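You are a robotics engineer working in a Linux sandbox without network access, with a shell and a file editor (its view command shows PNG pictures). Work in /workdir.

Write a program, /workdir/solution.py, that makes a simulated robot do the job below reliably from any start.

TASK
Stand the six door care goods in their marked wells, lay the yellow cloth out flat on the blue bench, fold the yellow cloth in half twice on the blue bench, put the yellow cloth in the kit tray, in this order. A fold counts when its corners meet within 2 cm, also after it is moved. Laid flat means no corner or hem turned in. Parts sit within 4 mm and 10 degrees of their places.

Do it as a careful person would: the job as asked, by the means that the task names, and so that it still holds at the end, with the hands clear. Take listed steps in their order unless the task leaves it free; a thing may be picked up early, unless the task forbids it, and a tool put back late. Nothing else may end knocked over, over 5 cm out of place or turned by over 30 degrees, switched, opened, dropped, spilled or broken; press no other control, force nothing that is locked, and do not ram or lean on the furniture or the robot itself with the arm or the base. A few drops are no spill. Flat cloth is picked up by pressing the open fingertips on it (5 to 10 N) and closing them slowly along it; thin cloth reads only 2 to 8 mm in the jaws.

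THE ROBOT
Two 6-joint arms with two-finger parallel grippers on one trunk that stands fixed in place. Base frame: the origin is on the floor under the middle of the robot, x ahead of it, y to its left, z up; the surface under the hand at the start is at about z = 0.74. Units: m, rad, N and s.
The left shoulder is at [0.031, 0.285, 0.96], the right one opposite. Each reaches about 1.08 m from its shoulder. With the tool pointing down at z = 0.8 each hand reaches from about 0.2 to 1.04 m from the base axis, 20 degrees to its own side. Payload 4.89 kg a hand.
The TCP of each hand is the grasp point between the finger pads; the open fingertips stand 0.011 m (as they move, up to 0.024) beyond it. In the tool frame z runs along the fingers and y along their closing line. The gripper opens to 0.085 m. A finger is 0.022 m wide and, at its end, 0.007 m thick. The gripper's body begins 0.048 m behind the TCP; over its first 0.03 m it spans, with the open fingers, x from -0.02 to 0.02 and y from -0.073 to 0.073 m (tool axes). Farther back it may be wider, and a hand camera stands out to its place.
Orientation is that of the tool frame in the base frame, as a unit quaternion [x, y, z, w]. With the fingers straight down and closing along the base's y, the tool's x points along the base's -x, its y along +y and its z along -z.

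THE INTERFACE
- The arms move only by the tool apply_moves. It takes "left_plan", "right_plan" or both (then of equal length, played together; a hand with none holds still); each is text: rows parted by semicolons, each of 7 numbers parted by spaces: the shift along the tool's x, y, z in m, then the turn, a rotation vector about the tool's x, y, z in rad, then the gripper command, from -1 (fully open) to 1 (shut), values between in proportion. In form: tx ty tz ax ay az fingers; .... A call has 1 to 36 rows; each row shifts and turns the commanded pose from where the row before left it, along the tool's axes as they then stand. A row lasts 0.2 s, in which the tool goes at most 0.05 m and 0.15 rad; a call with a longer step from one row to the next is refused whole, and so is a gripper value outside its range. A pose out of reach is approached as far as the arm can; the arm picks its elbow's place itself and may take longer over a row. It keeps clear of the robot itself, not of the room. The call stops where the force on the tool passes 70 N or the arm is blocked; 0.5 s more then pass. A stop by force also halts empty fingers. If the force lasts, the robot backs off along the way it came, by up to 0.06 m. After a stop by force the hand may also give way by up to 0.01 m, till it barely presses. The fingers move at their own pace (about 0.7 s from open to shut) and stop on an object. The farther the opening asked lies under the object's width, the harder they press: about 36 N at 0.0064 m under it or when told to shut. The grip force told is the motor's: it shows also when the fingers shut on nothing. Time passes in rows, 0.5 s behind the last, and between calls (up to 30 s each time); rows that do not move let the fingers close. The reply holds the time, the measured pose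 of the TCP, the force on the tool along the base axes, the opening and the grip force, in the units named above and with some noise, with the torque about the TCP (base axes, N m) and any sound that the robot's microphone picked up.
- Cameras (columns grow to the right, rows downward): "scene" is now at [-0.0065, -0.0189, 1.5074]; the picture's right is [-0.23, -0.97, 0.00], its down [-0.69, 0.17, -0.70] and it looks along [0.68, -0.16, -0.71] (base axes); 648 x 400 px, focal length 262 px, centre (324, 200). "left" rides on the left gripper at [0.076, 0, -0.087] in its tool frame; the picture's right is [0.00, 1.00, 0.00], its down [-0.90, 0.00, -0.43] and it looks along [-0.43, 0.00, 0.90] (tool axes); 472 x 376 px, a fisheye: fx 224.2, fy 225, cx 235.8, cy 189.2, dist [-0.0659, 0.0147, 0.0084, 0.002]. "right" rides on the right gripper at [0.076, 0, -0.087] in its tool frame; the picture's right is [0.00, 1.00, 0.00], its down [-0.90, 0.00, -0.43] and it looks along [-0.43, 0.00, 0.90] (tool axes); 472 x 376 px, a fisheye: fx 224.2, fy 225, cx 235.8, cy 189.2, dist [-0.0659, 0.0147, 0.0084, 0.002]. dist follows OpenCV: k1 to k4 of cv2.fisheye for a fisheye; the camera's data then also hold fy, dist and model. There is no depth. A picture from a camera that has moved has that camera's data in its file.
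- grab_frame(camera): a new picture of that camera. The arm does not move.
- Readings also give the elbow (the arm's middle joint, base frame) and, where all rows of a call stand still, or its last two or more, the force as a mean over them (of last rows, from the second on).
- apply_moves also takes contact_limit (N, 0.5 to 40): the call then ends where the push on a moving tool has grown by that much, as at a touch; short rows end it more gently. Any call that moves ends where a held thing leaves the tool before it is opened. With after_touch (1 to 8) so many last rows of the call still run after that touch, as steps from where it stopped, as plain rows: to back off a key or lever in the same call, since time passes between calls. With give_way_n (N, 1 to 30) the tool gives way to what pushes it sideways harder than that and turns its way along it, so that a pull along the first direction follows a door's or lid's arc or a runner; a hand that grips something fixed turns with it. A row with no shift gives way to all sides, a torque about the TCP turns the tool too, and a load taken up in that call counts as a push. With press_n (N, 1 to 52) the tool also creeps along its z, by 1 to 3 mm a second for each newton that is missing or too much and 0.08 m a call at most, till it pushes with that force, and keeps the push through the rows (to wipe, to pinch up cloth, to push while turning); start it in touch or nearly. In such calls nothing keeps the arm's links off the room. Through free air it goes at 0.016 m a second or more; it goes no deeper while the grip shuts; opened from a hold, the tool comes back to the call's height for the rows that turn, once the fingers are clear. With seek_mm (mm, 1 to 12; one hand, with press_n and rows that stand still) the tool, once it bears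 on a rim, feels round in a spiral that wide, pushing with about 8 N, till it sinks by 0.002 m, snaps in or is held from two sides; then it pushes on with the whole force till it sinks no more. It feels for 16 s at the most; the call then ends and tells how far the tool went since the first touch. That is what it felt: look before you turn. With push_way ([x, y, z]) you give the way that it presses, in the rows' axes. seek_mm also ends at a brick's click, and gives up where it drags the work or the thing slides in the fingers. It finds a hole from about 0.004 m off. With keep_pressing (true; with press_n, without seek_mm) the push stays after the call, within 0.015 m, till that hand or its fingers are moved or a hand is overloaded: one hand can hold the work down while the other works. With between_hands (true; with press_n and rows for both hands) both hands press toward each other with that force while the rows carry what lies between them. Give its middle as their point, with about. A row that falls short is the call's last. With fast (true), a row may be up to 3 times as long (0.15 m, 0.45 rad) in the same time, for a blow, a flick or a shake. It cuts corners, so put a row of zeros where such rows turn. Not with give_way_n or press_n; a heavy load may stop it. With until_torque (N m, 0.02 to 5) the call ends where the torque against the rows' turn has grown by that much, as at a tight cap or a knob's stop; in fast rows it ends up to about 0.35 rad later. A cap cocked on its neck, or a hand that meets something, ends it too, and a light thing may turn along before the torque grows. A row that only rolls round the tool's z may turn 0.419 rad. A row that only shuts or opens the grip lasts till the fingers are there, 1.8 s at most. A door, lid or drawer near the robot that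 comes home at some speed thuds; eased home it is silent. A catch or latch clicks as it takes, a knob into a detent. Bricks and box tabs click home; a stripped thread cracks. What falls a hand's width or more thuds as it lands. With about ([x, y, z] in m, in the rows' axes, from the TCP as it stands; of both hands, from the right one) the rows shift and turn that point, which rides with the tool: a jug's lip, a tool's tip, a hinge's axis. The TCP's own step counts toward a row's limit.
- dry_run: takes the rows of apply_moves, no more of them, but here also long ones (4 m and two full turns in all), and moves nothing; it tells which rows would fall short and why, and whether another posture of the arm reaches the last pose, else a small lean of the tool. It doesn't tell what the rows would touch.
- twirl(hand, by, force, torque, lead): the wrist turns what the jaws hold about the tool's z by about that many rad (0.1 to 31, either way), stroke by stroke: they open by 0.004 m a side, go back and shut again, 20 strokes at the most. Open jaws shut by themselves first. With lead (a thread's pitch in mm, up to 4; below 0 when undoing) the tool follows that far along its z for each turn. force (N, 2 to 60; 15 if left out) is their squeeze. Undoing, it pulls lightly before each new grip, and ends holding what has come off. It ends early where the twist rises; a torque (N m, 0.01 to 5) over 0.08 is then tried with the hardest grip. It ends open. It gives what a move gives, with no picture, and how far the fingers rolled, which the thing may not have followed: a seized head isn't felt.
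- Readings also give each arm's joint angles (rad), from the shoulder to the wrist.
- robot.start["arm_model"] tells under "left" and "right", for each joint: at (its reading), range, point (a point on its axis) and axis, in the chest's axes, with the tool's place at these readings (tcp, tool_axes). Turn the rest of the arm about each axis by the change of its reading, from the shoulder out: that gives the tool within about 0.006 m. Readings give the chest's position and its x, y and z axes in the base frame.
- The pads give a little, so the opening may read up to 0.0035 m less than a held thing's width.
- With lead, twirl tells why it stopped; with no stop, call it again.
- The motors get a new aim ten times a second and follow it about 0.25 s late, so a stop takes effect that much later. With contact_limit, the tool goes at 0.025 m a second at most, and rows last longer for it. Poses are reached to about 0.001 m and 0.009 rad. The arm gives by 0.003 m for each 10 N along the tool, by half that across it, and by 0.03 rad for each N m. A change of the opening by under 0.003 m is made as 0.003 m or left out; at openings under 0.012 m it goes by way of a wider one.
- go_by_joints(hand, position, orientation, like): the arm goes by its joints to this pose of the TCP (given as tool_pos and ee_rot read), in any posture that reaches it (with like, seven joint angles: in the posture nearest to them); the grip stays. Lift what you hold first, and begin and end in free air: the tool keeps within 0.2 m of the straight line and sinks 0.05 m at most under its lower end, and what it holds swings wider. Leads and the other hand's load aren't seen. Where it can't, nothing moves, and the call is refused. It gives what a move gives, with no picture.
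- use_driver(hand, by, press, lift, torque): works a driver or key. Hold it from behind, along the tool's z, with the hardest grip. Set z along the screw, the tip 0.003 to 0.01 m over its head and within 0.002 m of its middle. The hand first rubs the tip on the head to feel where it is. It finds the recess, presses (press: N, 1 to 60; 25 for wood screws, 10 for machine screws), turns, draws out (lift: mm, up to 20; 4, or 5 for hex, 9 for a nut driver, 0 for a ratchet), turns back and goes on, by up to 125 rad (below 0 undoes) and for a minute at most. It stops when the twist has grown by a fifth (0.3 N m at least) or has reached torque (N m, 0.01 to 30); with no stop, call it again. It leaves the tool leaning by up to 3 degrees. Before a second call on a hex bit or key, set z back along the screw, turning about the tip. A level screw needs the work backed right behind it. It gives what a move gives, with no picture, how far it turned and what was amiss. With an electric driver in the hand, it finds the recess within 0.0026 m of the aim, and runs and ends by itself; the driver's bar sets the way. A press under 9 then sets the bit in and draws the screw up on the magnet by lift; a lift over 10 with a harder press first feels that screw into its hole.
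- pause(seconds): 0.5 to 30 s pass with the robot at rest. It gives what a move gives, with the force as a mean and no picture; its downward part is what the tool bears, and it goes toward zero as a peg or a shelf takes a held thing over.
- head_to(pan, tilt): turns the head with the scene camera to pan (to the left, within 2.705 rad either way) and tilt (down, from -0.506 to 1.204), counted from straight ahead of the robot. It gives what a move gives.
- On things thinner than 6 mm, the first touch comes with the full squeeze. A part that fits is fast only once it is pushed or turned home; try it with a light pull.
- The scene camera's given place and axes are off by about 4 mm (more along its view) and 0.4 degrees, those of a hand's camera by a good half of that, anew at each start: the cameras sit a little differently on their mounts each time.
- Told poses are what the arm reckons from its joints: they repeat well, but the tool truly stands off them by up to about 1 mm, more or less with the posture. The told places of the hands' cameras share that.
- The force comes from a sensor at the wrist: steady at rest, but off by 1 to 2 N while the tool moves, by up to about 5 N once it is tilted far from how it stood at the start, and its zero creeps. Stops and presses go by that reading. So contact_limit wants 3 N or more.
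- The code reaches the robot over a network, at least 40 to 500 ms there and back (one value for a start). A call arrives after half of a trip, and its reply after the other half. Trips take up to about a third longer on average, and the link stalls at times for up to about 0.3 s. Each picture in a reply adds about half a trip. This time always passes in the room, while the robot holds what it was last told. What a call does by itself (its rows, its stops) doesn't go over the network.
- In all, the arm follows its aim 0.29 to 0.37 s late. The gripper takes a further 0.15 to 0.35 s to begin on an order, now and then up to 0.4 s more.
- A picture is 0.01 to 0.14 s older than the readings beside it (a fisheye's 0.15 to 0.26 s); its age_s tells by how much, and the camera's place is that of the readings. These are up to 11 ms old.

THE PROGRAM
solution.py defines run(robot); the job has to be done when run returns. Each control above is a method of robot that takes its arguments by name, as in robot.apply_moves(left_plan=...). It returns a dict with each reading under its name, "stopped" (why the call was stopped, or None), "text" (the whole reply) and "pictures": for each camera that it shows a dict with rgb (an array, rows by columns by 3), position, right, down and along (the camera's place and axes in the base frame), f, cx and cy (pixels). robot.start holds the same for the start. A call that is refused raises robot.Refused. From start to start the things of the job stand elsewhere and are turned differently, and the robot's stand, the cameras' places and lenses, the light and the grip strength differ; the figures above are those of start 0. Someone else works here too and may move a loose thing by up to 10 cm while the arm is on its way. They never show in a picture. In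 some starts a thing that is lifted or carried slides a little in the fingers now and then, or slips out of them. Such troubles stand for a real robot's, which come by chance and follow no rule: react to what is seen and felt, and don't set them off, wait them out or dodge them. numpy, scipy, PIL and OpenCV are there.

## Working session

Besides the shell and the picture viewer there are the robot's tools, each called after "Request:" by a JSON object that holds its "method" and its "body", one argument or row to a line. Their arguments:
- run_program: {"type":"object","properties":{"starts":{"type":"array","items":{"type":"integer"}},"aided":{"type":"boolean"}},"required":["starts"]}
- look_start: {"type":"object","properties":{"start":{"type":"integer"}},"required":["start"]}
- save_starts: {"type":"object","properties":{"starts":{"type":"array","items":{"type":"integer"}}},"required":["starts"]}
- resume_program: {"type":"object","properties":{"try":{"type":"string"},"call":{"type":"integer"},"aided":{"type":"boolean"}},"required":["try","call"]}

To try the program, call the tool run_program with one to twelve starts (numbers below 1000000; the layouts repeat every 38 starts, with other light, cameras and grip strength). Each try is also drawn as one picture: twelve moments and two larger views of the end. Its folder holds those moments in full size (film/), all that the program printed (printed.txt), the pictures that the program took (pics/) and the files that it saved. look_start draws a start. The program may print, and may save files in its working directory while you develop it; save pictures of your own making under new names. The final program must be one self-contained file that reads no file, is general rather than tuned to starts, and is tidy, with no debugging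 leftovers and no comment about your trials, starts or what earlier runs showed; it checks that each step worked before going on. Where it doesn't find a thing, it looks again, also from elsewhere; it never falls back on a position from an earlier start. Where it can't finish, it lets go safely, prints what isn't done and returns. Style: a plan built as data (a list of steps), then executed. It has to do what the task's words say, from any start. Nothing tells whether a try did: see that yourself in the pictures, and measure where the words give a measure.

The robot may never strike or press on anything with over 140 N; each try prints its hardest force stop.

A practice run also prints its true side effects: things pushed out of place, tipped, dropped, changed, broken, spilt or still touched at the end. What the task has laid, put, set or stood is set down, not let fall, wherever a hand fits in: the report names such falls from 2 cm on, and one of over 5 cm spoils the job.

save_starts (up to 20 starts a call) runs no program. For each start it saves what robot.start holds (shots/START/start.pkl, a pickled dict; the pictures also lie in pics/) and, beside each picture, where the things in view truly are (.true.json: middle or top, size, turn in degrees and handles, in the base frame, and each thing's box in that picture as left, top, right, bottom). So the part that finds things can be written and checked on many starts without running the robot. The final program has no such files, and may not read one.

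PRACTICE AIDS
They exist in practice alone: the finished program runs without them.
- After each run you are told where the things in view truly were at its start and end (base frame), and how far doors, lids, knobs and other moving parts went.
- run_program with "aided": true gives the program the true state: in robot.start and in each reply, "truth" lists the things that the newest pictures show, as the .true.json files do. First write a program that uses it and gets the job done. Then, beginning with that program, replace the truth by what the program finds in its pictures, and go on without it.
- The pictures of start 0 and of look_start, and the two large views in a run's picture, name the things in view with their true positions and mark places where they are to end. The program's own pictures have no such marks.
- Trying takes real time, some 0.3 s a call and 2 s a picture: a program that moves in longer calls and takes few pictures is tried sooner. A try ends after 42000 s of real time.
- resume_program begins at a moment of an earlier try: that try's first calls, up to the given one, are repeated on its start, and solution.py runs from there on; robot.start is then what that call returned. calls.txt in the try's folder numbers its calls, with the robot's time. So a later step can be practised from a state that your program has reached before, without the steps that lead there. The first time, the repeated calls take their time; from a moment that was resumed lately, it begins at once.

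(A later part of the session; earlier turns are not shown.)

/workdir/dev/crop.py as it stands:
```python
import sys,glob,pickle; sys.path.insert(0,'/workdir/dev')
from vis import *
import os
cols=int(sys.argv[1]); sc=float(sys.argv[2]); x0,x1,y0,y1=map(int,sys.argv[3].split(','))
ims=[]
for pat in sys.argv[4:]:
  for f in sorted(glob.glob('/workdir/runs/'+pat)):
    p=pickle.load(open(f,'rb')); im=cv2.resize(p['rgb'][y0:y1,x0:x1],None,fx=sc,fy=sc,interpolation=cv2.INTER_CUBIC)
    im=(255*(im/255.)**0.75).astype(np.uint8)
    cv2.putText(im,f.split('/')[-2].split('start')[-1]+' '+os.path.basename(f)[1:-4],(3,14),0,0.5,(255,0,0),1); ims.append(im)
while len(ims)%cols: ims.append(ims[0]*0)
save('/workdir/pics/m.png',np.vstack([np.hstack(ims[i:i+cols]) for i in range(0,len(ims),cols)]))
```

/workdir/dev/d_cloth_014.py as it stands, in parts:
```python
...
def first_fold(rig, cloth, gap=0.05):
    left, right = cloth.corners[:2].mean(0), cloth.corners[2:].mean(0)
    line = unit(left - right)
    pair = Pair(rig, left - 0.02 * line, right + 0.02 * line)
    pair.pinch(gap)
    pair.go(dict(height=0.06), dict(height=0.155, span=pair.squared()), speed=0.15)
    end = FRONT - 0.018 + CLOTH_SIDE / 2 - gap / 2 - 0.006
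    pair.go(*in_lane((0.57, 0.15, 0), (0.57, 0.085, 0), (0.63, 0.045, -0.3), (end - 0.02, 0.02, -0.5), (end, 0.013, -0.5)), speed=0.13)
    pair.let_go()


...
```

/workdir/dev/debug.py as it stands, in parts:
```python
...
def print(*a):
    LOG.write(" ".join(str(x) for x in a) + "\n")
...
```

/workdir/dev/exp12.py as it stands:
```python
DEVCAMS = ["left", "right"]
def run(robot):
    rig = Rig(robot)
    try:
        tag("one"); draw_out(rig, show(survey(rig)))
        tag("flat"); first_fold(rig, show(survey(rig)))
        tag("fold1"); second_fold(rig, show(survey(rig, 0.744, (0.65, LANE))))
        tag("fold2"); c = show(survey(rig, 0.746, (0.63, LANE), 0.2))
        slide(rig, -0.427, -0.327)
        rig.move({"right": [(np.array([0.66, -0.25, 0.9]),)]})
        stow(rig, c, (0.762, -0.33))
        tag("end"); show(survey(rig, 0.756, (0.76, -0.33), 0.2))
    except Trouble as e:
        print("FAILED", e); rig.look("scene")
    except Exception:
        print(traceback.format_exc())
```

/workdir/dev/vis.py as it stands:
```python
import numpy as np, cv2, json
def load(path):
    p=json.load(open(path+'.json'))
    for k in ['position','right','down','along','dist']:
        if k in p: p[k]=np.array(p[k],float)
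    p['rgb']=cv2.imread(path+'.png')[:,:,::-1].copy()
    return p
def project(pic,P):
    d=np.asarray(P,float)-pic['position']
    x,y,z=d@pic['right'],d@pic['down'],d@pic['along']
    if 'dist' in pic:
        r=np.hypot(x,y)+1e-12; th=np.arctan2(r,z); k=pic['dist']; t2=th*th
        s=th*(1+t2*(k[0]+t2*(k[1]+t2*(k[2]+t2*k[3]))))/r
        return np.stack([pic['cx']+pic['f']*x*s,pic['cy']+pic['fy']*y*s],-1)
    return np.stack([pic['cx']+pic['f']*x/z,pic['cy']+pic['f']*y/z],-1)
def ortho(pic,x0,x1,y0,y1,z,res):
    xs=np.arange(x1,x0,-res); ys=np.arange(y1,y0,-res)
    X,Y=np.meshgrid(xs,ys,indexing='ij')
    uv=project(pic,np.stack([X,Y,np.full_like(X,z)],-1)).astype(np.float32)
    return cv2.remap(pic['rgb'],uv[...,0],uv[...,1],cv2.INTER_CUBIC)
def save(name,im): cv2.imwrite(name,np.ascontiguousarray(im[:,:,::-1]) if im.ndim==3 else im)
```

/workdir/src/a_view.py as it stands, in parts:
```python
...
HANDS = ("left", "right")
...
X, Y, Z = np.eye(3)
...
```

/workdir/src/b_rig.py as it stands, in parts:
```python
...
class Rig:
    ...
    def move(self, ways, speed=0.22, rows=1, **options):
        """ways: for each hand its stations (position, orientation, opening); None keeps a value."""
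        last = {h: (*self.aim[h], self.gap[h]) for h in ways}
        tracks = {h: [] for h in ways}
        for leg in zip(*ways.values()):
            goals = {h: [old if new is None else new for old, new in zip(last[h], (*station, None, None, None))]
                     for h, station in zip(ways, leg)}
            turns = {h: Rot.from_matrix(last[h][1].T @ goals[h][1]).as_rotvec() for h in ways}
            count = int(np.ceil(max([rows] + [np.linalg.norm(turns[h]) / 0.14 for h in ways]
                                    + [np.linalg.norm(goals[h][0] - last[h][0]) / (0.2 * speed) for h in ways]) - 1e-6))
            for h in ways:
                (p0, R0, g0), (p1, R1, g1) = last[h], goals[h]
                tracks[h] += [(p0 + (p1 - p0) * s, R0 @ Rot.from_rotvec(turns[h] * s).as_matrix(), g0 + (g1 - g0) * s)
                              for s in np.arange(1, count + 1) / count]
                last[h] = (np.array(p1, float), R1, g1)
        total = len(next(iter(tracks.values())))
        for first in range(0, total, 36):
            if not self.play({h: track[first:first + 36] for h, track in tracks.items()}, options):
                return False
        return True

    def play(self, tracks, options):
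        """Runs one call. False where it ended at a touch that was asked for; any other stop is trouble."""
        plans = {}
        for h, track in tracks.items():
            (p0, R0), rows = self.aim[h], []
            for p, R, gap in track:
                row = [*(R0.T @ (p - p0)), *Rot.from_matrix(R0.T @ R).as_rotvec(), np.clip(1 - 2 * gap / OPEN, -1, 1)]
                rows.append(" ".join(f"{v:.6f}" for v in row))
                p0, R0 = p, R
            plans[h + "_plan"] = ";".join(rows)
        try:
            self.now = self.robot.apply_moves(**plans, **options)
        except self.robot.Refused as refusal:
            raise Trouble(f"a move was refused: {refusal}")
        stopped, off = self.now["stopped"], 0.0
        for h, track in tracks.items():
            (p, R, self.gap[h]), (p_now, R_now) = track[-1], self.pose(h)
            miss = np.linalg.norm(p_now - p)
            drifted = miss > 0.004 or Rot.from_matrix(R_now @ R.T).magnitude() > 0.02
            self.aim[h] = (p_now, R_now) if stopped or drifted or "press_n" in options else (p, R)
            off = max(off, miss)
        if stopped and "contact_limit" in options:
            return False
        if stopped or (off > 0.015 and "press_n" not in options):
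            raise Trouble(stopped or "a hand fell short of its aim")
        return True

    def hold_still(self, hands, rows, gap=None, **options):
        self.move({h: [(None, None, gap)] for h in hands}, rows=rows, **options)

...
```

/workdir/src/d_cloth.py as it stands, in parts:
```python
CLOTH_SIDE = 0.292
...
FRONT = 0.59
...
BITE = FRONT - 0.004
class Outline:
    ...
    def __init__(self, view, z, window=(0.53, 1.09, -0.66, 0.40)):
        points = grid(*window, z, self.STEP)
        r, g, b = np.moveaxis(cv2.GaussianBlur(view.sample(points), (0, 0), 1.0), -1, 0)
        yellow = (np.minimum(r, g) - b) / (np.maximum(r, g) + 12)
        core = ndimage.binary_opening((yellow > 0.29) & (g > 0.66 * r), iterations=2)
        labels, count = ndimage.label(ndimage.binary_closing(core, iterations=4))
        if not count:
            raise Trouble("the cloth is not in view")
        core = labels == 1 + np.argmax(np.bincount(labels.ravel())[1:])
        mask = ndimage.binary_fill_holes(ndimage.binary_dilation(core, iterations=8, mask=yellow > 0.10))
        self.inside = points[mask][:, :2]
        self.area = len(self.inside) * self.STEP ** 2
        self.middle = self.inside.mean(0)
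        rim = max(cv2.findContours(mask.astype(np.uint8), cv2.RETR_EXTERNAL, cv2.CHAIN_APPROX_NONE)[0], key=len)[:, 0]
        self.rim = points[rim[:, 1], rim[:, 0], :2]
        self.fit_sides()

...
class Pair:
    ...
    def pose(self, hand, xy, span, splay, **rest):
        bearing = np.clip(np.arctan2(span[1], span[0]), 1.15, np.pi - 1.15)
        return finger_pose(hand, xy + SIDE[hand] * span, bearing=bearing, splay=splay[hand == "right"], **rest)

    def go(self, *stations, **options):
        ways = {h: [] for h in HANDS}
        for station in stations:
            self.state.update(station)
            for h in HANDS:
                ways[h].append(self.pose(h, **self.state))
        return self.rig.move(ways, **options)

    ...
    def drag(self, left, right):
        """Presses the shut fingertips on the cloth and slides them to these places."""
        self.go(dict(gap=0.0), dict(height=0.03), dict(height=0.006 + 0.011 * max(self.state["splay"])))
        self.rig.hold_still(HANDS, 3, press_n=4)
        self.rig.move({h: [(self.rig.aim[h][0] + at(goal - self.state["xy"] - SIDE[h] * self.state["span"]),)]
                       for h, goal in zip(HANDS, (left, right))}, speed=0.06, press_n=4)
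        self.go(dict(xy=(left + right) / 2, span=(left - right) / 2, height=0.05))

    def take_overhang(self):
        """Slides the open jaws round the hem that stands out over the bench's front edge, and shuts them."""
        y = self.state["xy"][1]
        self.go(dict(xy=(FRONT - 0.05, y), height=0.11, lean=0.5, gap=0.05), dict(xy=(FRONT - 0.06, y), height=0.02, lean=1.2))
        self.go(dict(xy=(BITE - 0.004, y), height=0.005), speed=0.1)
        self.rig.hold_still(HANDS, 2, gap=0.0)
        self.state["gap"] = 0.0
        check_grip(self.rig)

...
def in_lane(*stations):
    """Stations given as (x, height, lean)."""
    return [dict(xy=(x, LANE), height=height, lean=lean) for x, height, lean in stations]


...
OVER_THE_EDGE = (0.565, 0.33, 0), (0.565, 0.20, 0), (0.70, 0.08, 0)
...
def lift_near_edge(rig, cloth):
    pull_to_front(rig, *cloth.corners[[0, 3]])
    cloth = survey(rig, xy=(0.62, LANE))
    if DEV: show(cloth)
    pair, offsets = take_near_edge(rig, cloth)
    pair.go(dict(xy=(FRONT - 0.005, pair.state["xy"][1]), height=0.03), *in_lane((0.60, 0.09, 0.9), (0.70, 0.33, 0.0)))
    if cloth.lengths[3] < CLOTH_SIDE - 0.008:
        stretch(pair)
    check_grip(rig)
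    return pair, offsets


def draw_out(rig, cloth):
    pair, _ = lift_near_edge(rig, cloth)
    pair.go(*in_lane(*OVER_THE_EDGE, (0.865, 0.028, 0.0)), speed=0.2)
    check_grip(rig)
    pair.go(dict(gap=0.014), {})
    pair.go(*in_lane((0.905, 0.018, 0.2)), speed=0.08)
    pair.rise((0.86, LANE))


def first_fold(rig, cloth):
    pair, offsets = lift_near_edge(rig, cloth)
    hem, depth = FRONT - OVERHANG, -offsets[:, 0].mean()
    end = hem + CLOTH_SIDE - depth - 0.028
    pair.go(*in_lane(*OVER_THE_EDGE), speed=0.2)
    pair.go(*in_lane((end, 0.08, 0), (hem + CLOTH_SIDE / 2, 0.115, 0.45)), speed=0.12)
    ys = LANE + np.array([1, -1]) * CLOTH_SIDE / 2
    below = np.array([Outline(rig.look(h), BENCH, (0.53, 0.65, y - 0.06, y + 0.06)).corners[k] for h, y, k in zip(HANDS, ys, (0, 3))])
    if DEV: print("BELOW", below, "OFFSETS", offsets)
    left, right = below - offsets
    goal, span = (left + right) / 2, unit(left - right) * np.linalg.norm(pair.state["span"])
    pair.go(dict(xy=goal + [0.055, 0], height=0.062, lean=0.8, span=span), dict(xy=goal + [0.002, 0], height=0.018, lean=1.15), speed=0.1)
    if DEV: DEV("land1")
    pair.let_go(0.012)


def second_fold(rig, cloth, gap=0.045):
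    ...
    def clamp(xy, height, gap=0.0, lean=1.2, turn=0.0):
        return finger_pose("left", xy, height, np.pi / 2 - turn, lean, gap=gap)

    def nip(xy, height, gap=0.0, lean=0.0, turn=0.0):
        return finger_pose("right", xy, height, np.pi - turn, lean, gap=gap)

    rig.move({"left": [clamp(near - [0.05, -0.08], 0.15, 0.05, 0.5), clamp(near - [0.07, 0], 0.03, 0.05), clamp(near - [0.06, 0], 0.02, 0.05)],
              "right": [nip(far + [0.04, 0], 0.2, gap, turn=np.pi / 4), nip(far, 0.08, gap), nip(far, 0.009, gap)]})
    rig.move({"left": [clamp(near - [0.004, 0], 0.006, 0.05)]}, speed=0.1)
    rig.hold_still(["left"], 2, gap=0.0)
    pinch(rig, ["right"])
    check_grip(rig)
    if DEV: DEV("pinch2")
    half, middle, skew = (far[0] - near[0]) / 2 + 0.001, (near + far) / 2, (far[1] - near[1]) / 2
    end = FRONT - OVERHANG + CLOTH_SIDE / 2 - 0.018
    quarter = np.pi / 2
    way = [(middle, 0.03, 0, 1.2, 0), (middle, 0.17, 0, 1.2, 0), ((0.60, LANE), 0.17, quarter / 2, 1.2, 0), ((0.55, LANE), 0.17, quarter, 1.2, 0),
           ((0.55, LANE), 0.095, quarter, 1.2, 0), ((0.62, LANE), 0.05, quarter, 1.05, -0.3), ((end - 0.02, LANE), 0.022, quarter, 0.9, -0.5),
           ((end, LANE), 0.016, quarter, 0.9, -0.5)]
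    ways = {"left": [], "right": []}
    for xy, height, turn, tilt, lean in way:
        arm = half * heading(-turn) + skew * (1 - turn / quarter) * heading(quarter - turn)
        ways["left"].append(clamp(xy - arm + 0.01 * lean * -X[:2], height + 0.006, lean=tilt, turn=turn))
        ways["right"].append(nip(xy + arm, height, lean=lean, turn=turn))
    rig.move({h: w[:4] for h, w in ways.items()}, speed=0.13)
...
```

View /workdir/pics/m.png

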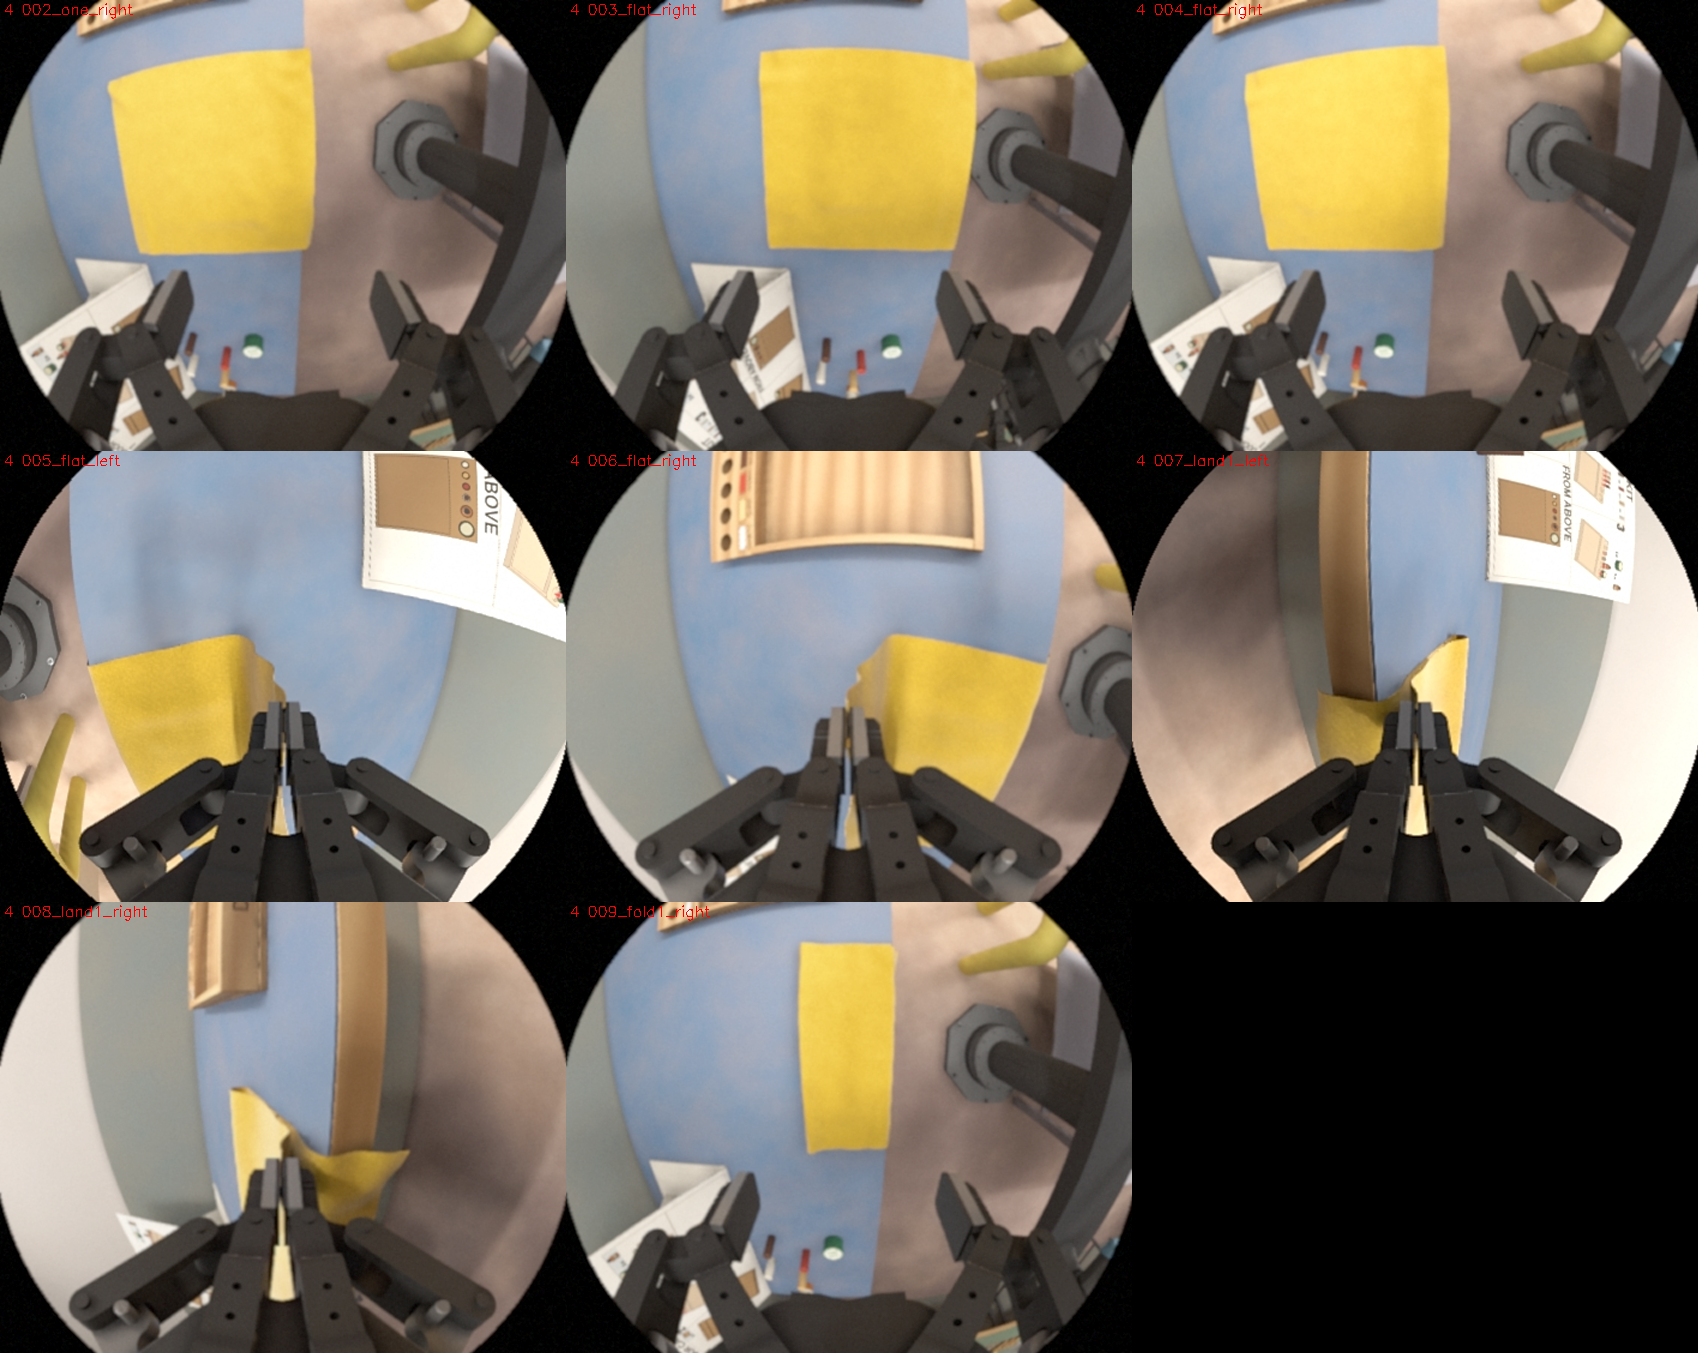

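```bash
cd /workdir; python - <<'E'
s=open('src/d_cloth.py').read()
old=s[s.index("        mask = ndimage.binary_fill_holes("):s.index("        self.inside = ")]
new='''        inner, outer = ndimage.binary_erosion(core, iterations=2), ~ndimage.binary_dilation(core, iterations=10)
        tint = (r + g) / 2 - b
        halfway = sum(tint[tuple(ndimage.distance_transform_edt(~zone, return_distances=False, return_indices=True))]
                      for zone in (inner, outer)) / 2
        mask = ndimage.binary_fill_holes(ndimage.binary_dilation(core, iterations=8, mask=tint > halfway))
'''
s=s.replace(old,new)
s=s.replace('''        self.go(dict(gap=0.0), dict(height=0.03), dict(height=0.006 + 0.011 * max(self.state["splay"])))
        self.rig.hold_still(HANDS, 3, press_n=4)''','''        self.go(dict(gap=0.0), dict(height=0.03))
        self.go(dict(height=0.002), speed=0.1)
        self.rig.hold_still(HANDS, 3, press_n=4)''')
s=s.replace('''dict(xy=(FRONT - 0.06, y), height=0.02, lean=1.2))
        self.go(dict(xy=(BITE - 0.004, y), height=0.005), speed=0.1)''','''dict(xy=(FRONT - 0.06, y), height=0.01, lean=1.25))
        self.go(dict(xy=(BITE - 0.004, y), height=0.002), speed=0.1)''')
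s=s.replace("FRONT - 0.005","FRONT - 0.01")
s=s.replace('''    end = hem + CLOTH_SIDE - depth - 0.028
    pair.go(*in_lane(*OVER_THE_EDGE), speed=0.2)
    pair.go(*in_lane((end, 0.08, 0), (hem + CLOTH_SIDE / 2, 0.115, 0.45)), speed=0.12)
''','''    crease = hem + CLOTH_SIDE / 2
    pair.go(*in_lane(*OVER_THE_EDGE, (0.78, 0.05, 0)), speed=0.2)
    pair.go(*in_lane((hem + CLOTH_SIDE - depth - 0.015, 0.05, 0)), speed=0.1)
    pair.go(*in_lane((crease + 0.07, 0.10, 0.2), (crease, 0.12, 0.45)), speed=0.12)
''')
s=s.replace("clamp(near - [0.004, 0], 0.006, 0.05)","clamp(near - [0.004, 0], 0.003, 0.05)")
s=s.replace("way = [(middle, 0.03, 0, 1.2, 0),","way = [(middle - 0.006 * X[:2], 0.03, 0, 1.2, 0),")
s=s.replace("(0.865, 0.028, 0.0)), speed=0.2)","(0.875, 0.028, 0.1)), speed=0.2)").replace("(0.905, 0.018, 0.2)","(0.912, 0.018, 0.3)")
open('src/d_cloth.py','w').write(s)
s=open('src/b_rig.py').read()
old=s[s.index("        stopped, off = self.now"):s.index("        if stopped and \"contact")]
new='''        for h, track in tracks.items():
            self.aim[h], self.gap[h] = self.pose(h), track[-1][2]
        stopped, off = self.now["stopped"], max(np.linalg.norm(self.aim[h][0] - tracks[h][-1][0]) for h in tracks)
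'''
s=s.replace(old,new)
s=s.replace('''        total = len(next(iter(tracks.values())))
        for first in range(0, total, 36):
            if not self.play({h: track[first:first + 36] for h, track in tracks.items()}, options):''','''        total = len(next(iter(tracks.values())))
        for first in range(0, total, 35):
            part = {h: track[first:first + 35] for h, track in tracks.items()}
            if not self.play({h: track + track[-1:] * (not options) for h, track in part.items()}, options):''')
open('src/b_rig.py','w').write(s)
E
cat > dev/t_out.py <<'E'
import sys,glob,pickle,numpy as np
np.set_printoptions(precision=1,suppress=True,linewidth=200)
ns={}; exec(''.join(open('/workdir/src/'+f).read() for f in ('a_view.py','b_rig.py','d_cloth.py')),ns)
for pat in sys.argv[1:]:
  for f in sorted(glob.glob('/workdir/runs/'+pat)):
    p=pickle.load(open(f,'rb')); t=[c for c in p['truth'] or [] if c['name']=='yellow cloth']
    if not t or t[0]['lies_open']<0.9: continue
    o=ns['Outline'](ns['View'](p),0.741); c=np.array(t[0]['own_corners'])
    k=[np.argmin(np.linalg.norm(c[:,:2]-q,axis=1)) for q in o.corners]
    print(f[14:],t[0]['lies_open'],'area',round(o.area/.292**2,3),'len',o.lengths*1000,'blunt',o.blunt*1000,'err',((o.corners-c[k,:2])*1000).round().astype(int).tolist(),'z',(c[k,2]-.741)*1000)
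E
python dev/t_out.py '015*/d00[1-4]*' '013*/d*_two_*' '013*/d*_one_*' '014*/d002*'
```

```text
015_start4/d001_one_right.pkl 0.97 area 1.014 len [293.5 298.  289.8 290.2] blunt [6.  4.9 2.1 0.6] err [[0, 5], [2, 7], [-4, -3], [-5, 0]] z [ 0.  0.  1. 17.]
015_start4/d002_one_right.pkl 0.98 area 1.023 len [292.9 297.6 295.6 291. ] blunt [8.4 4.3 1.5 3.4] err [[0, 5], [3, 5], [0, -2], [-3, -1]] z [-11.   0.   0.  14.]
015_start4/d003_flat_right.pkl 0.98 area 1.034 len [297.  291.3 299.8 294.9] blunt [4.7 0.5 0.4 8. ] err [[0, 3], [5, 2], [0, 1], [-7, 2]] z [-1.  6.  0. -2.]
015_start4/d004_flat_right.pkl 0.99 area 1.039 len [297.3 294.2 296.9 297.1] blunt [7.1 0.6 0.4 5.5] err [[1, 3], [7, 4], [2, 0], [-4, 1]] z [-9.  6.  0. -2.]
013_start10/d003_two_right.pkl 0.97 area 1.0 len [291.6 290.5 288.3 295.8] blunt [4.8 4.9 6.6 6.8] err [[1, 1], [1, 2], [24, -5], [-5, -8]] z [0. 0. 0. 3.]
013_start13/d003_two_right.pkl 0.91 area 0.927 len [257.3 285.9 281.3 292.6] blunt [5.7 0.6 0.2 3.3] err [[1, 3], [21, 0], [-15, 2], [-3, 5]] z [0. 0. 0. 2.]
013_start31/d003_two_right.pkl 0.95 area 1.022 len [300.8 292.2 288.8 290.6] blunt [ 9.7  4.3 22.4  0.6] err [[-4, 1], [8, -5], [15, -43], [-1, -1]] z [0. 0. 0. 8.]
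013_start4/d003_two_right.pkl 0.97 area 1.014 len [293.2 297.7 290.1 290.1] blunt [5.9 5.1 2.2 0.6] err [[0, 5], [1, 6], [-3, -3], [-5, 0]] z [ 0.  0.  1. 17.]
014_start4/d002_flat_right.pkl 0.93 area 0.97 len [277.9 295.9 277.1 294.4] blunt [3.4 1.  0.4 0.4] err [[2, 3], [19, 4], [17, 1], [0, 2]] z [ 0.  0.  0. 12.]
```

```bash
cd /workdir; cat src/a_view.py src/b_rig.py src/d_cloth.py dev/debug.py dev/exp12.py > solution.py; python dev/fake.py; grep -v "^  t=" /tmp/fk/log.txt | cut -c1-200 | tail -3
```

```text
== end
CLOTH end [[0.734, -0.148, 0.743], [0.735, -0.143, 0.741], [0.719, -0.166, 0.745], [0.729, -0.152, 0.745]] 0.768 0.26
OUTLINE area 0.252 len [0.144  0.1537 0.1494 0.1437] blunt [0.0169 0.0037 0.0148 0.0022] waves [0.0063 0.0119 0.0013 0.0022] corners [[0.586, -0.016], [0.73, -0.011], [0.737, -0.164], [0.588, -0.16]]
```

Request:
{"method": "resume_program", "body": {
  "try": "013_start4",
  "call": 33,
  "aided": true
}}

```text
start 4: the program ran to its end; ended at 262 s after 72 calls; force stops 0; side effects: polishing cloth is still touched; picture: runs/016_start4/film.png
truly, at the start (base frame, m): white wax stick middle [0.82, 0.347, 0.767], turned -83.0 degrees; beige wax stick middle [0.751, 0.383, 0.767], turned -8.0 degrees; red wax stick middle [0.736, 0.305, 0.767], turned -149.0 degrees; brown wax stick middle [0.804, 0.265, 0.767], turned -114.0 degrees; door oil bottle middle [0.752, 0.456, 0.78], turned 20.0 degrees; green wax tin middle [0.677, 0.27, 0.757], turned 14.0 degrees; yellow cloth middle [0.811, -0.033, 0.755], its own corners [[0.724, 0.029, 0.741], [0.707, -0.053, 0.749], [0.887, -0.078, 0.741], [0.89, 0.059, 0.741]], 36% lying open; blue bench top [0.84, -0.08, 0.74], turned -90.0 degrees; kit tray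 top [0.762, -0.33, 0.746], turned -90.0 degrees; care kit leaflet middle [0.954, 0.301, 0.873], turned -91.0 degrees; kit tray middle [0.795, -0.33, 0.755], turned -90.0 degrees
truly, at the end (base frame, m): white wax stick middle [0.82, 0.347, 0.767], turned -83.0 degrees; brown wax stick middle [0.804, 0.265, 0.767], turned -114.0 degrees; door oil bottle middle [0.752, 0.456, 0.78], turned 20.0 degrees; yellow cloth middle [0.652, -0.082, 0.744], its own corners [[0.602, 0.006, 0.745], [0.596, 0.002, 0.747], [0.593, -0.006, 0.745], [0.6, -0.005, 0.741]], 26% lying open; blue bench top [0.84, -0.08, 0.74], turned -90.0 degrees; kit tray top [0.763, -0.331, 0.746], turned -91.0 degrees; kit tray middle [0.796, -0.332, 0.755], turned -91.0 degrees
```

```bash
cd /workdir; sed -n '/== flat/,$p' runs/016_start4/log.txt | cut -c1-200 | uniq; python dev/crop.py 4 1.0 0,472,0,376 '016_start4/d00[7-9]*' '016_start4/d01*'
```

```text
== flat
  t=138.1 l [0.5995 0.179  0.9609] e1.4 w=0.0495 g=0.0 F=[0.2, 0.7, -0.3] r [ 0.7598 -0.0714  1.0107] e1.6 w=0.0853 g=0.1 F=[0.0, -0.1, 0.5]   (12s)
CLOTH flat [[0.857, 0.099, 0.789], [0.94, -0.146, 0.741], [0.65, -0.201, 0.741], [0.668, 0.096, 0.741]] 0.789 0.81
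OUTLINE area 0.853 len [0.2133 0.2427 0.3091 0.3192] blunt [0.0059 0.0003 0.0056 0.0208] waves [0.0423 0.0959 0.1395 0.0024] corners [[0.669, 0.099], [0.881, 0.085], [0.947, -0.148], [0.647, -0.22]]
  t=141.9 l [0.703  0.0786 0.7938] e0.8 w=0.0000 g=32.3 F=[-0.1, 0.8, -0.7] r [ 0.6825 -0.2038  0.7942] e0.4 w=0.0000 g=32.0 F=[-0.3, -0.3, 0.5]   (6s)
  t=143.7 l [0.7022 0.0789 0.7664] e0.6 w=0.0000 g=32.1 F=[-0.1, 0.0, -0.3] r [ 0.6826 -0.2037  0.7657] e0.5 w=0.0000 g=32.2 F=[-0.4, -0.3, 0.7]   (6s)
  t=145.3 l [0.7024 0.0788 0.7651] e1.3 w=0.0000 g=32.2 F=[-1.3, 0.9, 5.8] r [ 0.6828 -0.2037  0.7652] e0.5 w=0.0000 g=31.8 F=[-0.8, -0.5, 4.5] {'press_n': 4}  (12s)
  t=148.3 l [0.605  0.0666 0.7651] e0.8 w=0.0000 g=32.2 F=[1.7, 0.4, 3.2] r [ 0.6053 -0.2162  0.7651] e1.3 w=0.0000 g=31.9 F=[1.3, 0.0, 4.4] {'press_n': 4}  (23s)
  t=150.0 l [0.6027 0.0671 0.8122] e2.3 w=0.0000 g=31.9 F=[0.4, 0.5, -0.5] r [ 0.6033 -0.2172  0.8121] e2.1 w=0.0000 g=32.5 F=[-0.1, -0.1, 0.2]   (11s)
  t=152.5 l [0.5999 0.1798 0.9595] e0.5 w=0.0495 g=0.1 F=[0.0, -0.5, -0.4] r [ 0.619  -0.0699  1.0102] e1.0 w=0.0853 g=0.1 F=[0.0, -0.2, 0.5]   (4s)
CLOTH flat [[0.86, 0.089, 0.751], [0.869, -0.202, 0.741], [0.575, -0.213, 0.733], [0.571, 0.08, 0.732]] 0.751 0.98
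OUTLINE area 1.04 len [0.2962 0.295  0.2964 0.2981] blunt [0.0068 0.0006 0.0006 0.0048] waves [0.0013 0.0038 0.0011 0.0014] corners [[0.574, 0.083], [0.87, 0.092], [0.872, -0.203], [0.576, -0.215]]
  t=157.2 l [0.511  0.0694 0.756 ] e0.5 w=0.0495 g=0.1 F=[-1.3, -2.0, -0.6] r [ 0.5109 -0.2011  0.758 ] e1.7 w=0.0505 g=0.0 F=[-1.9, 1.0, -3.0]   (7s)
  t=159.1 l [0.5636 0.0687 0.7479] e0.7 w=0.0495 g=0.2 F=[-2.4, -2.0, -0.5] r [ 0.5624 -0.2018  0.7474] e1.3 w=0.0505 g=0.1 F=[-1.9, 0.9, -3.2]   (3s)
  t=162.0 l [0.5635 0.0688 0.7492] e1.3 w=0.0015 g=39.9 F=[-0.9, -1.8, 1.8] r [ 0.5623 -0.2018  0.7474] e0.1 w=0.0015 g=39.1 F=[-2.2, 1.0, -3.0]   (11s)
  t=165.6 l [0.7    0.0444 1.0935] e0.8 w=0.0015 g=39.8 F=[0.7, -0.2, -0.8] r [ 0.701  -0.2247  1.0947] e1.3 w=0.0015 g=39.1 F=[-0.3, 0.3, -0.3]   (26s)
  t=170.1 l [0.7796 0.0451 0.8129] e1.2 w=0.0015 g=39.4 F=[0.0, 0.3, -0.4] r [ 0.7796 -0.2265  0.8129] e1.9 w=0.0015 g=40.2 F=[-0.5, 0.2, 0.3]   (32s)
  t=172.0 l [0.8359 0.045  0.8134] e0.8 w=0.0015 g=40.1 F=[0.3, 0.8, -1.1] r [ 0.8354 -0.2249  0.8141] e0.2 w=0.0015 g=40.2 F=[-0.3, 0.0, 0.4]   (16s)
  t=174.9 l [0.7044 0.0443 0.8827] e1.3 w=0.0015 g=39.5 F=[-0.7, -0.2, 0.0] r [ 0.7042 -0.2244  0.8819] e0.8 w=0.0015 g=39.3 F=[-0.3, 0.1, -1.3]   (23s)
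CLOTH flat [[0.587, 0.073, 0.727], [0.568, -0.218, 0.721], [0.71, -0.237, 0.87], [0.707, 0.055, 0.877]] 0.878 0.56
BELOW [[ 0.5923  0.0736]
 [ 0.5812 -0.2176]] OFFSETS [[-0.0115  0.014 ]
 [-0.0097 -0.014 ]]
  t=179.8 l [0.5847 0.0643 0.767 ] e1.0 w=0.0015 g=39.4 F=[-1.0, -1.9, -0.5] r [ 0.5709 -0.2054  0.7668] e1.1 w=0.0015 g=39.6 F=[-1.9, 1.5, -2.4]   (33s)
CLOTH land1 [[0.583, 0.075, 0.724], [0.568, -0.218, 0.72], [0.583, -0.219, 0.762], [0.59, 0.075, 0.765]] 0.765 0.48
  t=183.4 l [0.5848 0.0642 0.767 ] e0.1 w=0.0115 g=0.1 F=[-1.0, -2.1, -0.4] r [ 0.5713 -0.2058  0.7667] e0.6 w=0.0115 g=0.1 F=[-1.6, 1.3, -2.5]   (24s)
  t=185.3 l [0.5383 0.0661 0.7876] e0.9 w=0.0115 g=0.0 F=[-1.2, -1.4, -1.4] r [ 0.5254 -0.2036  0.7868] e0.5 w=0.0115 g=0.1 F=[-1.5, 1.0, -3.1]   (18s)
  t=188.8 l [0.5547 0.0672 0.9236] e1.2 w=0.0115 g=0.0 F=[0.2, 0.3, -0.2] r [ 0.5539 -0.2122  0.9245] e0.7 w=0.0115 g=0.1 F=[-0.1, 0.1, 0.3]   (11s)
== fold1
  t=191.1 l [0.5999 0.18   0.96  ] e0.1 w=0.0500 g=0.1 F=[-0.3, -0.3, 0.1] r [ 0.6502 -0.0695  1.0087] e1.4 w=0.0853 g=0.1 F=[-0.3, -0.3, 0.5]   (5s)
CLOTH fold1 [[0.582, 0.075, 0.725], [0.568, -0.218, 0.72], [0.572, -0.217, 0.729], [0.587, 0.076, 0.741]] 0.755 0.48
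OUTLINE area 0.488 len [0.144  0.3021 0.1322 0.2947] blunt [0.0068 0.0004 0.0017 0.0036] waves [0.0056 0.001  0.0018 0.004 ] corners [[0.581, 0.077], [0.725, 0.073], [0.709, -0.229], [0.577, -0.218]]
  t=196.2 l [ 0.5097 -0.0844  0.7663] e2.7 w=0.0500 g=0.0 F=[-1.8, -1.7, -0.8] r [ 0.7076 -0.0776  0.7704] e0.8 w=0.0452 g=0.1 F=[-0.2, -0.1, 1.0]   (17s)
  t=198.1 l [ 0.5629 -0.0862  0.7503] e0.8 w=0.0500 g=0.1 F=[-1.8, -1.7, -0.6]   (12s)
  t=200.6 l [ 0.5634 -0.0862  0.7523] e2.1 w=0.0020 g=39.9 F=[-0.8, -1.2, 3.5]   (17s)
  t=202.4 r [ 0.7075 -0.0776  0.7632] e7.2 w=0.0452 g=0.2 F=[-0.7, -0.2, 2.5] {'press_n': 7}  (15s)
  t=210.1 r [ 0.7081 -0.0769  0.7656] e2.6 w=0.0027 g=5.6 F=[-1.8, 0.3, 7.0] {'press_n': 7}  (71s)
  t=212.8 r [ 0.7077 -0.0769  0.766 ] e0.6 w=0.0020 g=39.7 F=[-1.1, 0.1, 0.8]   (30s)
CLOTH pinch2 [[0.591, 0.074, 0.741], [0.583, -0.218, 0.742], [0.591, -0.216, 0.742], [0.609, 0.074, 0.743]] 0.777 0.45
  t=219.7 l [ 0.5504 -0.0063  0.923 ] e1.8 w=0.0020 g=39.8 F=[0.9, -0.9, -1.3] r [ 0.5496 -0.1515  0.9303] e3.7 w=0.0020 g=39.9 F=[0.4, 0.7, -0.1]   (66s)
CLOTH hang2 [[0.566, -0.014, 0.776], [0.538, 0.003, 0.803], [0.525, -0.001, 0.805], [0.575, -0.026, 0.771]] 0.92 0.11
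CLOTH hang2 [[0.565, -0.014, 0.776], [0.537, 0.003, 0.803], [0.525, -0.002, 0.805], [0.574, -0.026, 0.771]] 0.92 0.11
  t=224.7 l [ 0.7017 -0.0104  0.7771] e0.8 w=0.0020 g=39.7 F=[0.4, -2.0, -0.1] r [ 0.7082 -0.152   0.7768] e0.6 w=0.0020 g=39.8 F=[0.8, 0.7, 1.7]   (43s)
CLOTH land2 [[0.604, 0.009, 0.746], [0.597, 0.004, 0.747], [0.584, -0.008, 0.742], [0.601, -0.003, 0.741]] 0.772 0.24
  t=228.4 l [ 0.7017 -0.0098  0.7771] e0.6 w=0.0140 g=0.2 F=[0.3, -0.2, -0.2] r [ 0.7081 -0.1519  0.7769] e0.2 w=0.0140 g=0.0 F=[0.3, -0.8, 1.9]   (24s)
  t=230.3 l [0.7018 0.0293 0.8077] e0.5 w=0.0140 g=0.0 F=[0.8, 0.0, -1.0] r [ 0.7321 -0.1516  0.8207] e0.3 w=0.0140 g=0.0 F=[0.9, -0.8, 1.5]   (13s)
  t=232.2 l [0.7021 0.0291 0.908 ] e0.5 w=0.0140 g=0.0 F=[0.4, 0.3, -0.4] r [ 0.7325 -0.1523  0.921 ] e0.9 w=0.0140 g=0.0 F=[1.2, -0.9, 1.7]   (3s)
== fold2
  t=236.1 l [0.6001 0.1792 0.9609] e1.2 w=0.0500 g=0.1 F=[0.0, 0.3, -0.5] r [ 0.6298 -0.0706  0.9405] e0.8 w=0.0853 g=0.1 F=[0.1, 0.3, 0.2]   (6s)
CLOTH fold2 [[0.604, 0.009, 0.745], [0.598, 0.004, 0.748], [0.591, -0.007, 0.744], [0.601, -0.003, 0.741]] 0.767 0.25
OUTLINE area 0.263 len [0.1526 0.1558 0.1459 0.1426] blunt [0.0071 0.0039 0.0097 0.0004] waves [0.0041 0.0019 0.0025 0.0058] corners [[0.594, 0.006], [0.746, -0.012], [0.72, -0.166], [0.578, -0.136]]
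  t=240.8 r [ 0.665  -0.4264  0.7761] e1.8 w=0.0300 g=0.0 F=[0.0, 0.1, 0.8]   (7s)
  t=243.2 r [ 0.6646 -0.4261  0.776 ] e0.5 w=0.0073 g=39.8 F=[-0.1, 0.1, 0.3]   (4s)
  t=246.3 r [ 0.6645 -0.3271  0.776 ] e1.4 w=0.0073 g=40.1 F=[-0.2, -1.0, -1.7]   (7s)
  t=248.8 r [ 0.6645 -0.3273  0.7761] e0.2 w=0.0305 g=0.1 F=[0.0, -0.2, 0.4]   (5s)
  t=250.7 r [ 0.6633 -0.3273  0.871 ] e1.1 w=0.0305 g=0.0 F=[0.2, -0.1, 0.0]   (3s)
  t=252.4 r [ 0.6601 -0.2499  0.9007] e0.7 w=0.0305 g=0.1 F=[-0.5, -0.1, 0.4]   (2s)
  t=255.9 l [ 0.511  -0.0038  0.7564] e0.7 w=0.0500 g=0.2 F=[-1.3, -1.8, -0.8] r [ 0.5111 -0.1254  0.7561] e0.6 w=0.0500 g=0.0 F=[-1.7, 0.5, -2.8]   (6s)
  t=258.0 l [ 0.564  -0.0043  0.7482] e0.6 w=0.0500 g=0.0 F=[-1.9, -2.0, -0.9] r [ 0.5642 -0.1257  0.7481] e0.8 w=0.0500 g=0.0 F=[-1.8, -0.1, -2.8]   (6s)
  t=260.9 l [ 0.5638 -0.0042  0.7482] e0.2 w=0.0000 g=32.3 F=[-1.9, -2.1, -0.9] r [ 0.5644 -0.1256  0.7506] e2.5 w=0.0032 g=39.9 F=[-0.5, 0.3, 3.4]   (23s)
FAILED a hand has no cloth
CLOTH fold2 [[0.602, 0.006, 0.745], [0.596, 0.002, 0.747], [0.593, -0.006, 0.745], [0.6, -0.005, 0.741]] 0.758 0.26
```

View /workdir/pics/m.png

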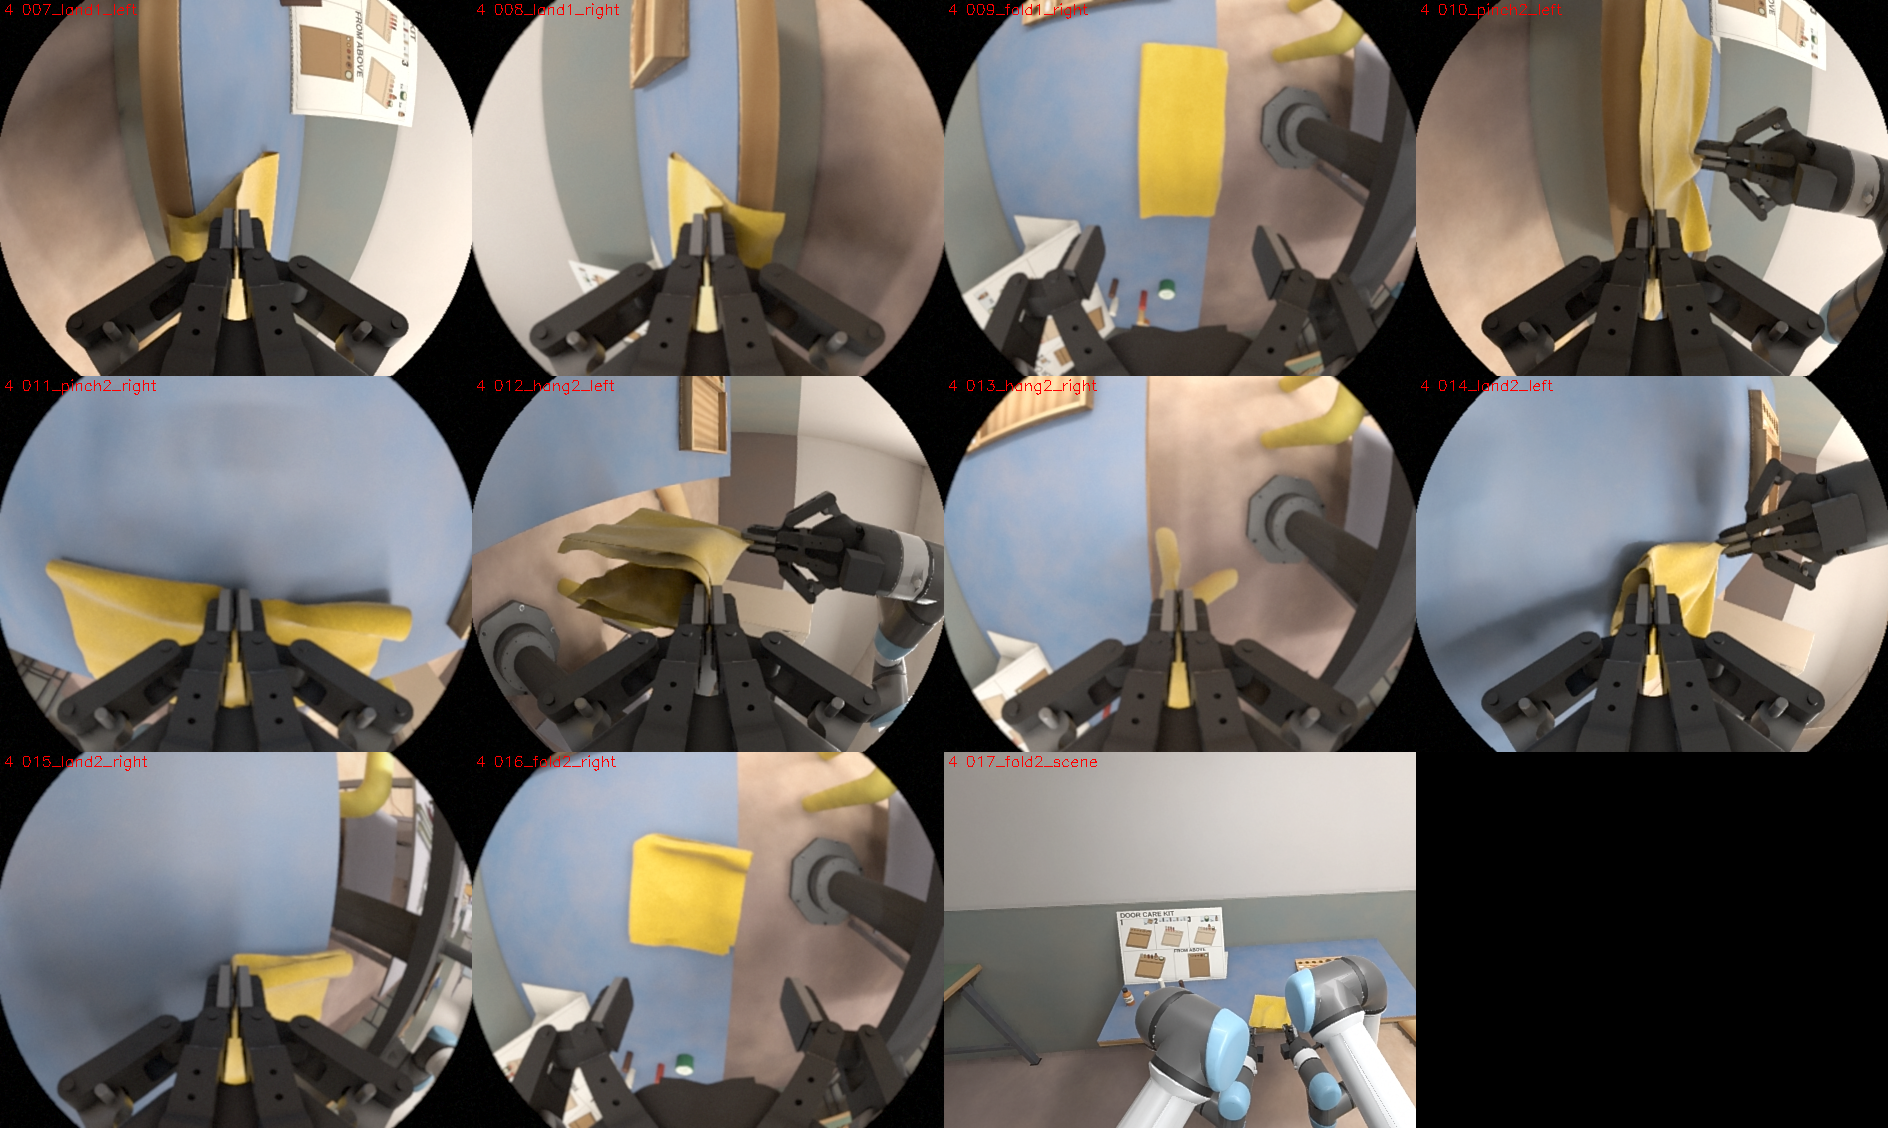

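```bash
cd /workdir; sed -n '1,/== flat/p' runs/016_start4/log.txt | cut -c1-200 | uniq | tail -12; python dev/crop.py 3 1.0 0,472,0,376 '016_start4/d00[2-4]*'; ls runs/016_start4/film
```

```text
  t=109.6 l [0.6004 0.181  0.9594] e1.2 w=0.0495 g=0.1 F=[0.9, 0.3, 0.1] r [ 0.6197 -0.07    1.0106] e0.7 w=0.0853 g=0.1 F=[-0.2, -0.1, 0.3]   (4s)
CLOTH one [[0.577, 0.057, 0.727], [0.57, -0.228, 0.741], [0.864, -0.23, 0.741], [0.863, 0.06, 0.741]] 0.746 0.96
OUTLINE area 1.006 len [0.2897 0.2974 0.2881 0.2913] blunt [0.0078 0.0046 0.0008 0.0004] waves [0.0009 0.0035 0.001  0.004 ] corners [[0.577, 0.063], [0.867, 0.065], [0.864, -0.233], [0.576, -0.229]]
  t=114.9 l [0.5108 0.0477 0.7573] e1.4 w=0.0495 g=0.0 F=[-1.8, -2.2, -0.9] r [ 0.5126 -0.2157  0.7614] e5.4 w=0.0505 g=0.0 F=[-2.2, 1.0, -2.5]  {'right hand out of reach, approached as far as the arm
  t=116.8 l [0.5633 0.0489 0.7476] e0.8 w=0.0495 g=0.0 F=[-1.6, -1.4, -1.5] r [ 0.5639 -0.2142  0.7481] e1.0 w=0.0505 g=0.1 F=[-2.0, 1.3, -3.2]   (3s)
  t=119.3 l [0.563  0.0484 0.7481] e0.8 w=0.0088 g=39.8 F=[-1.1, -1.1, -0.5] r [ 0.5639 -0.214   0.7483] e0.3 w=0.0015 g=39.5 F=[-1.6, 1.1, -1.5]   (12s)
  t=122.8 l [0.7013 0.0412 1.0937] e1.4 w=0.0088 g=39.6 F=[0.7, 0.3, -0.7] r [ 0.7016 -0.222   1.0931] e1.9 w=0.0015 g=39.6 F=[0.0, 0.0, 0.2]   (29s)
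  t=128.6 l [0.8711 0.0398 0.7914] e2.4 w=0.0088 g=40.0 F=[-0.1, 0.2, -1.3] r [ 0.8725 -0.2228  0.7919] e1.1 w=0.0015 g=40.4 F=[-0.4, 0.2, -0.2]   (55s)
  t=130.9 l [0.8725 0.0419 0.7911] e0.6 w=0.0140 g=0.2 F=[0.1, 0.3, -0.6] r [ 0.8729 -0.2217  0.7919] e0.4 w=0.0135 g=0.0 F=[-0.4, -0.1, 0.0]   (17s)
  t=132.9 l [0.9051 0.0414 0.7801] e0.7 w=0.0140 g=0.5 F=[-0.3, 0.6, -0.3] r [ 0.9049 -0.2217  0.7807] e0.1 w=0.0135 g=0.1 F=[-0.7, 0.2, -0.7]   (13s)
  t=135.4 l [0.8604 0.0507 0.9242] e0.9 w=0.0140 g=0.5 F=[-0.1, 0.6, -1.1] r [ 0.8602 -0.2298  0.9242] e0.5 w=0.0135 g=0.0 F=[0.0, 0.3, -0.1]   (17s)
== flat
00_93s.png
01_107s.png
02_115s.png
03_131s.png
04_148s.png
05_157s.png
06_175s.png
07_185s.png
08_210s.png
09_237s.png
10_251s.png
11_262s.png
```

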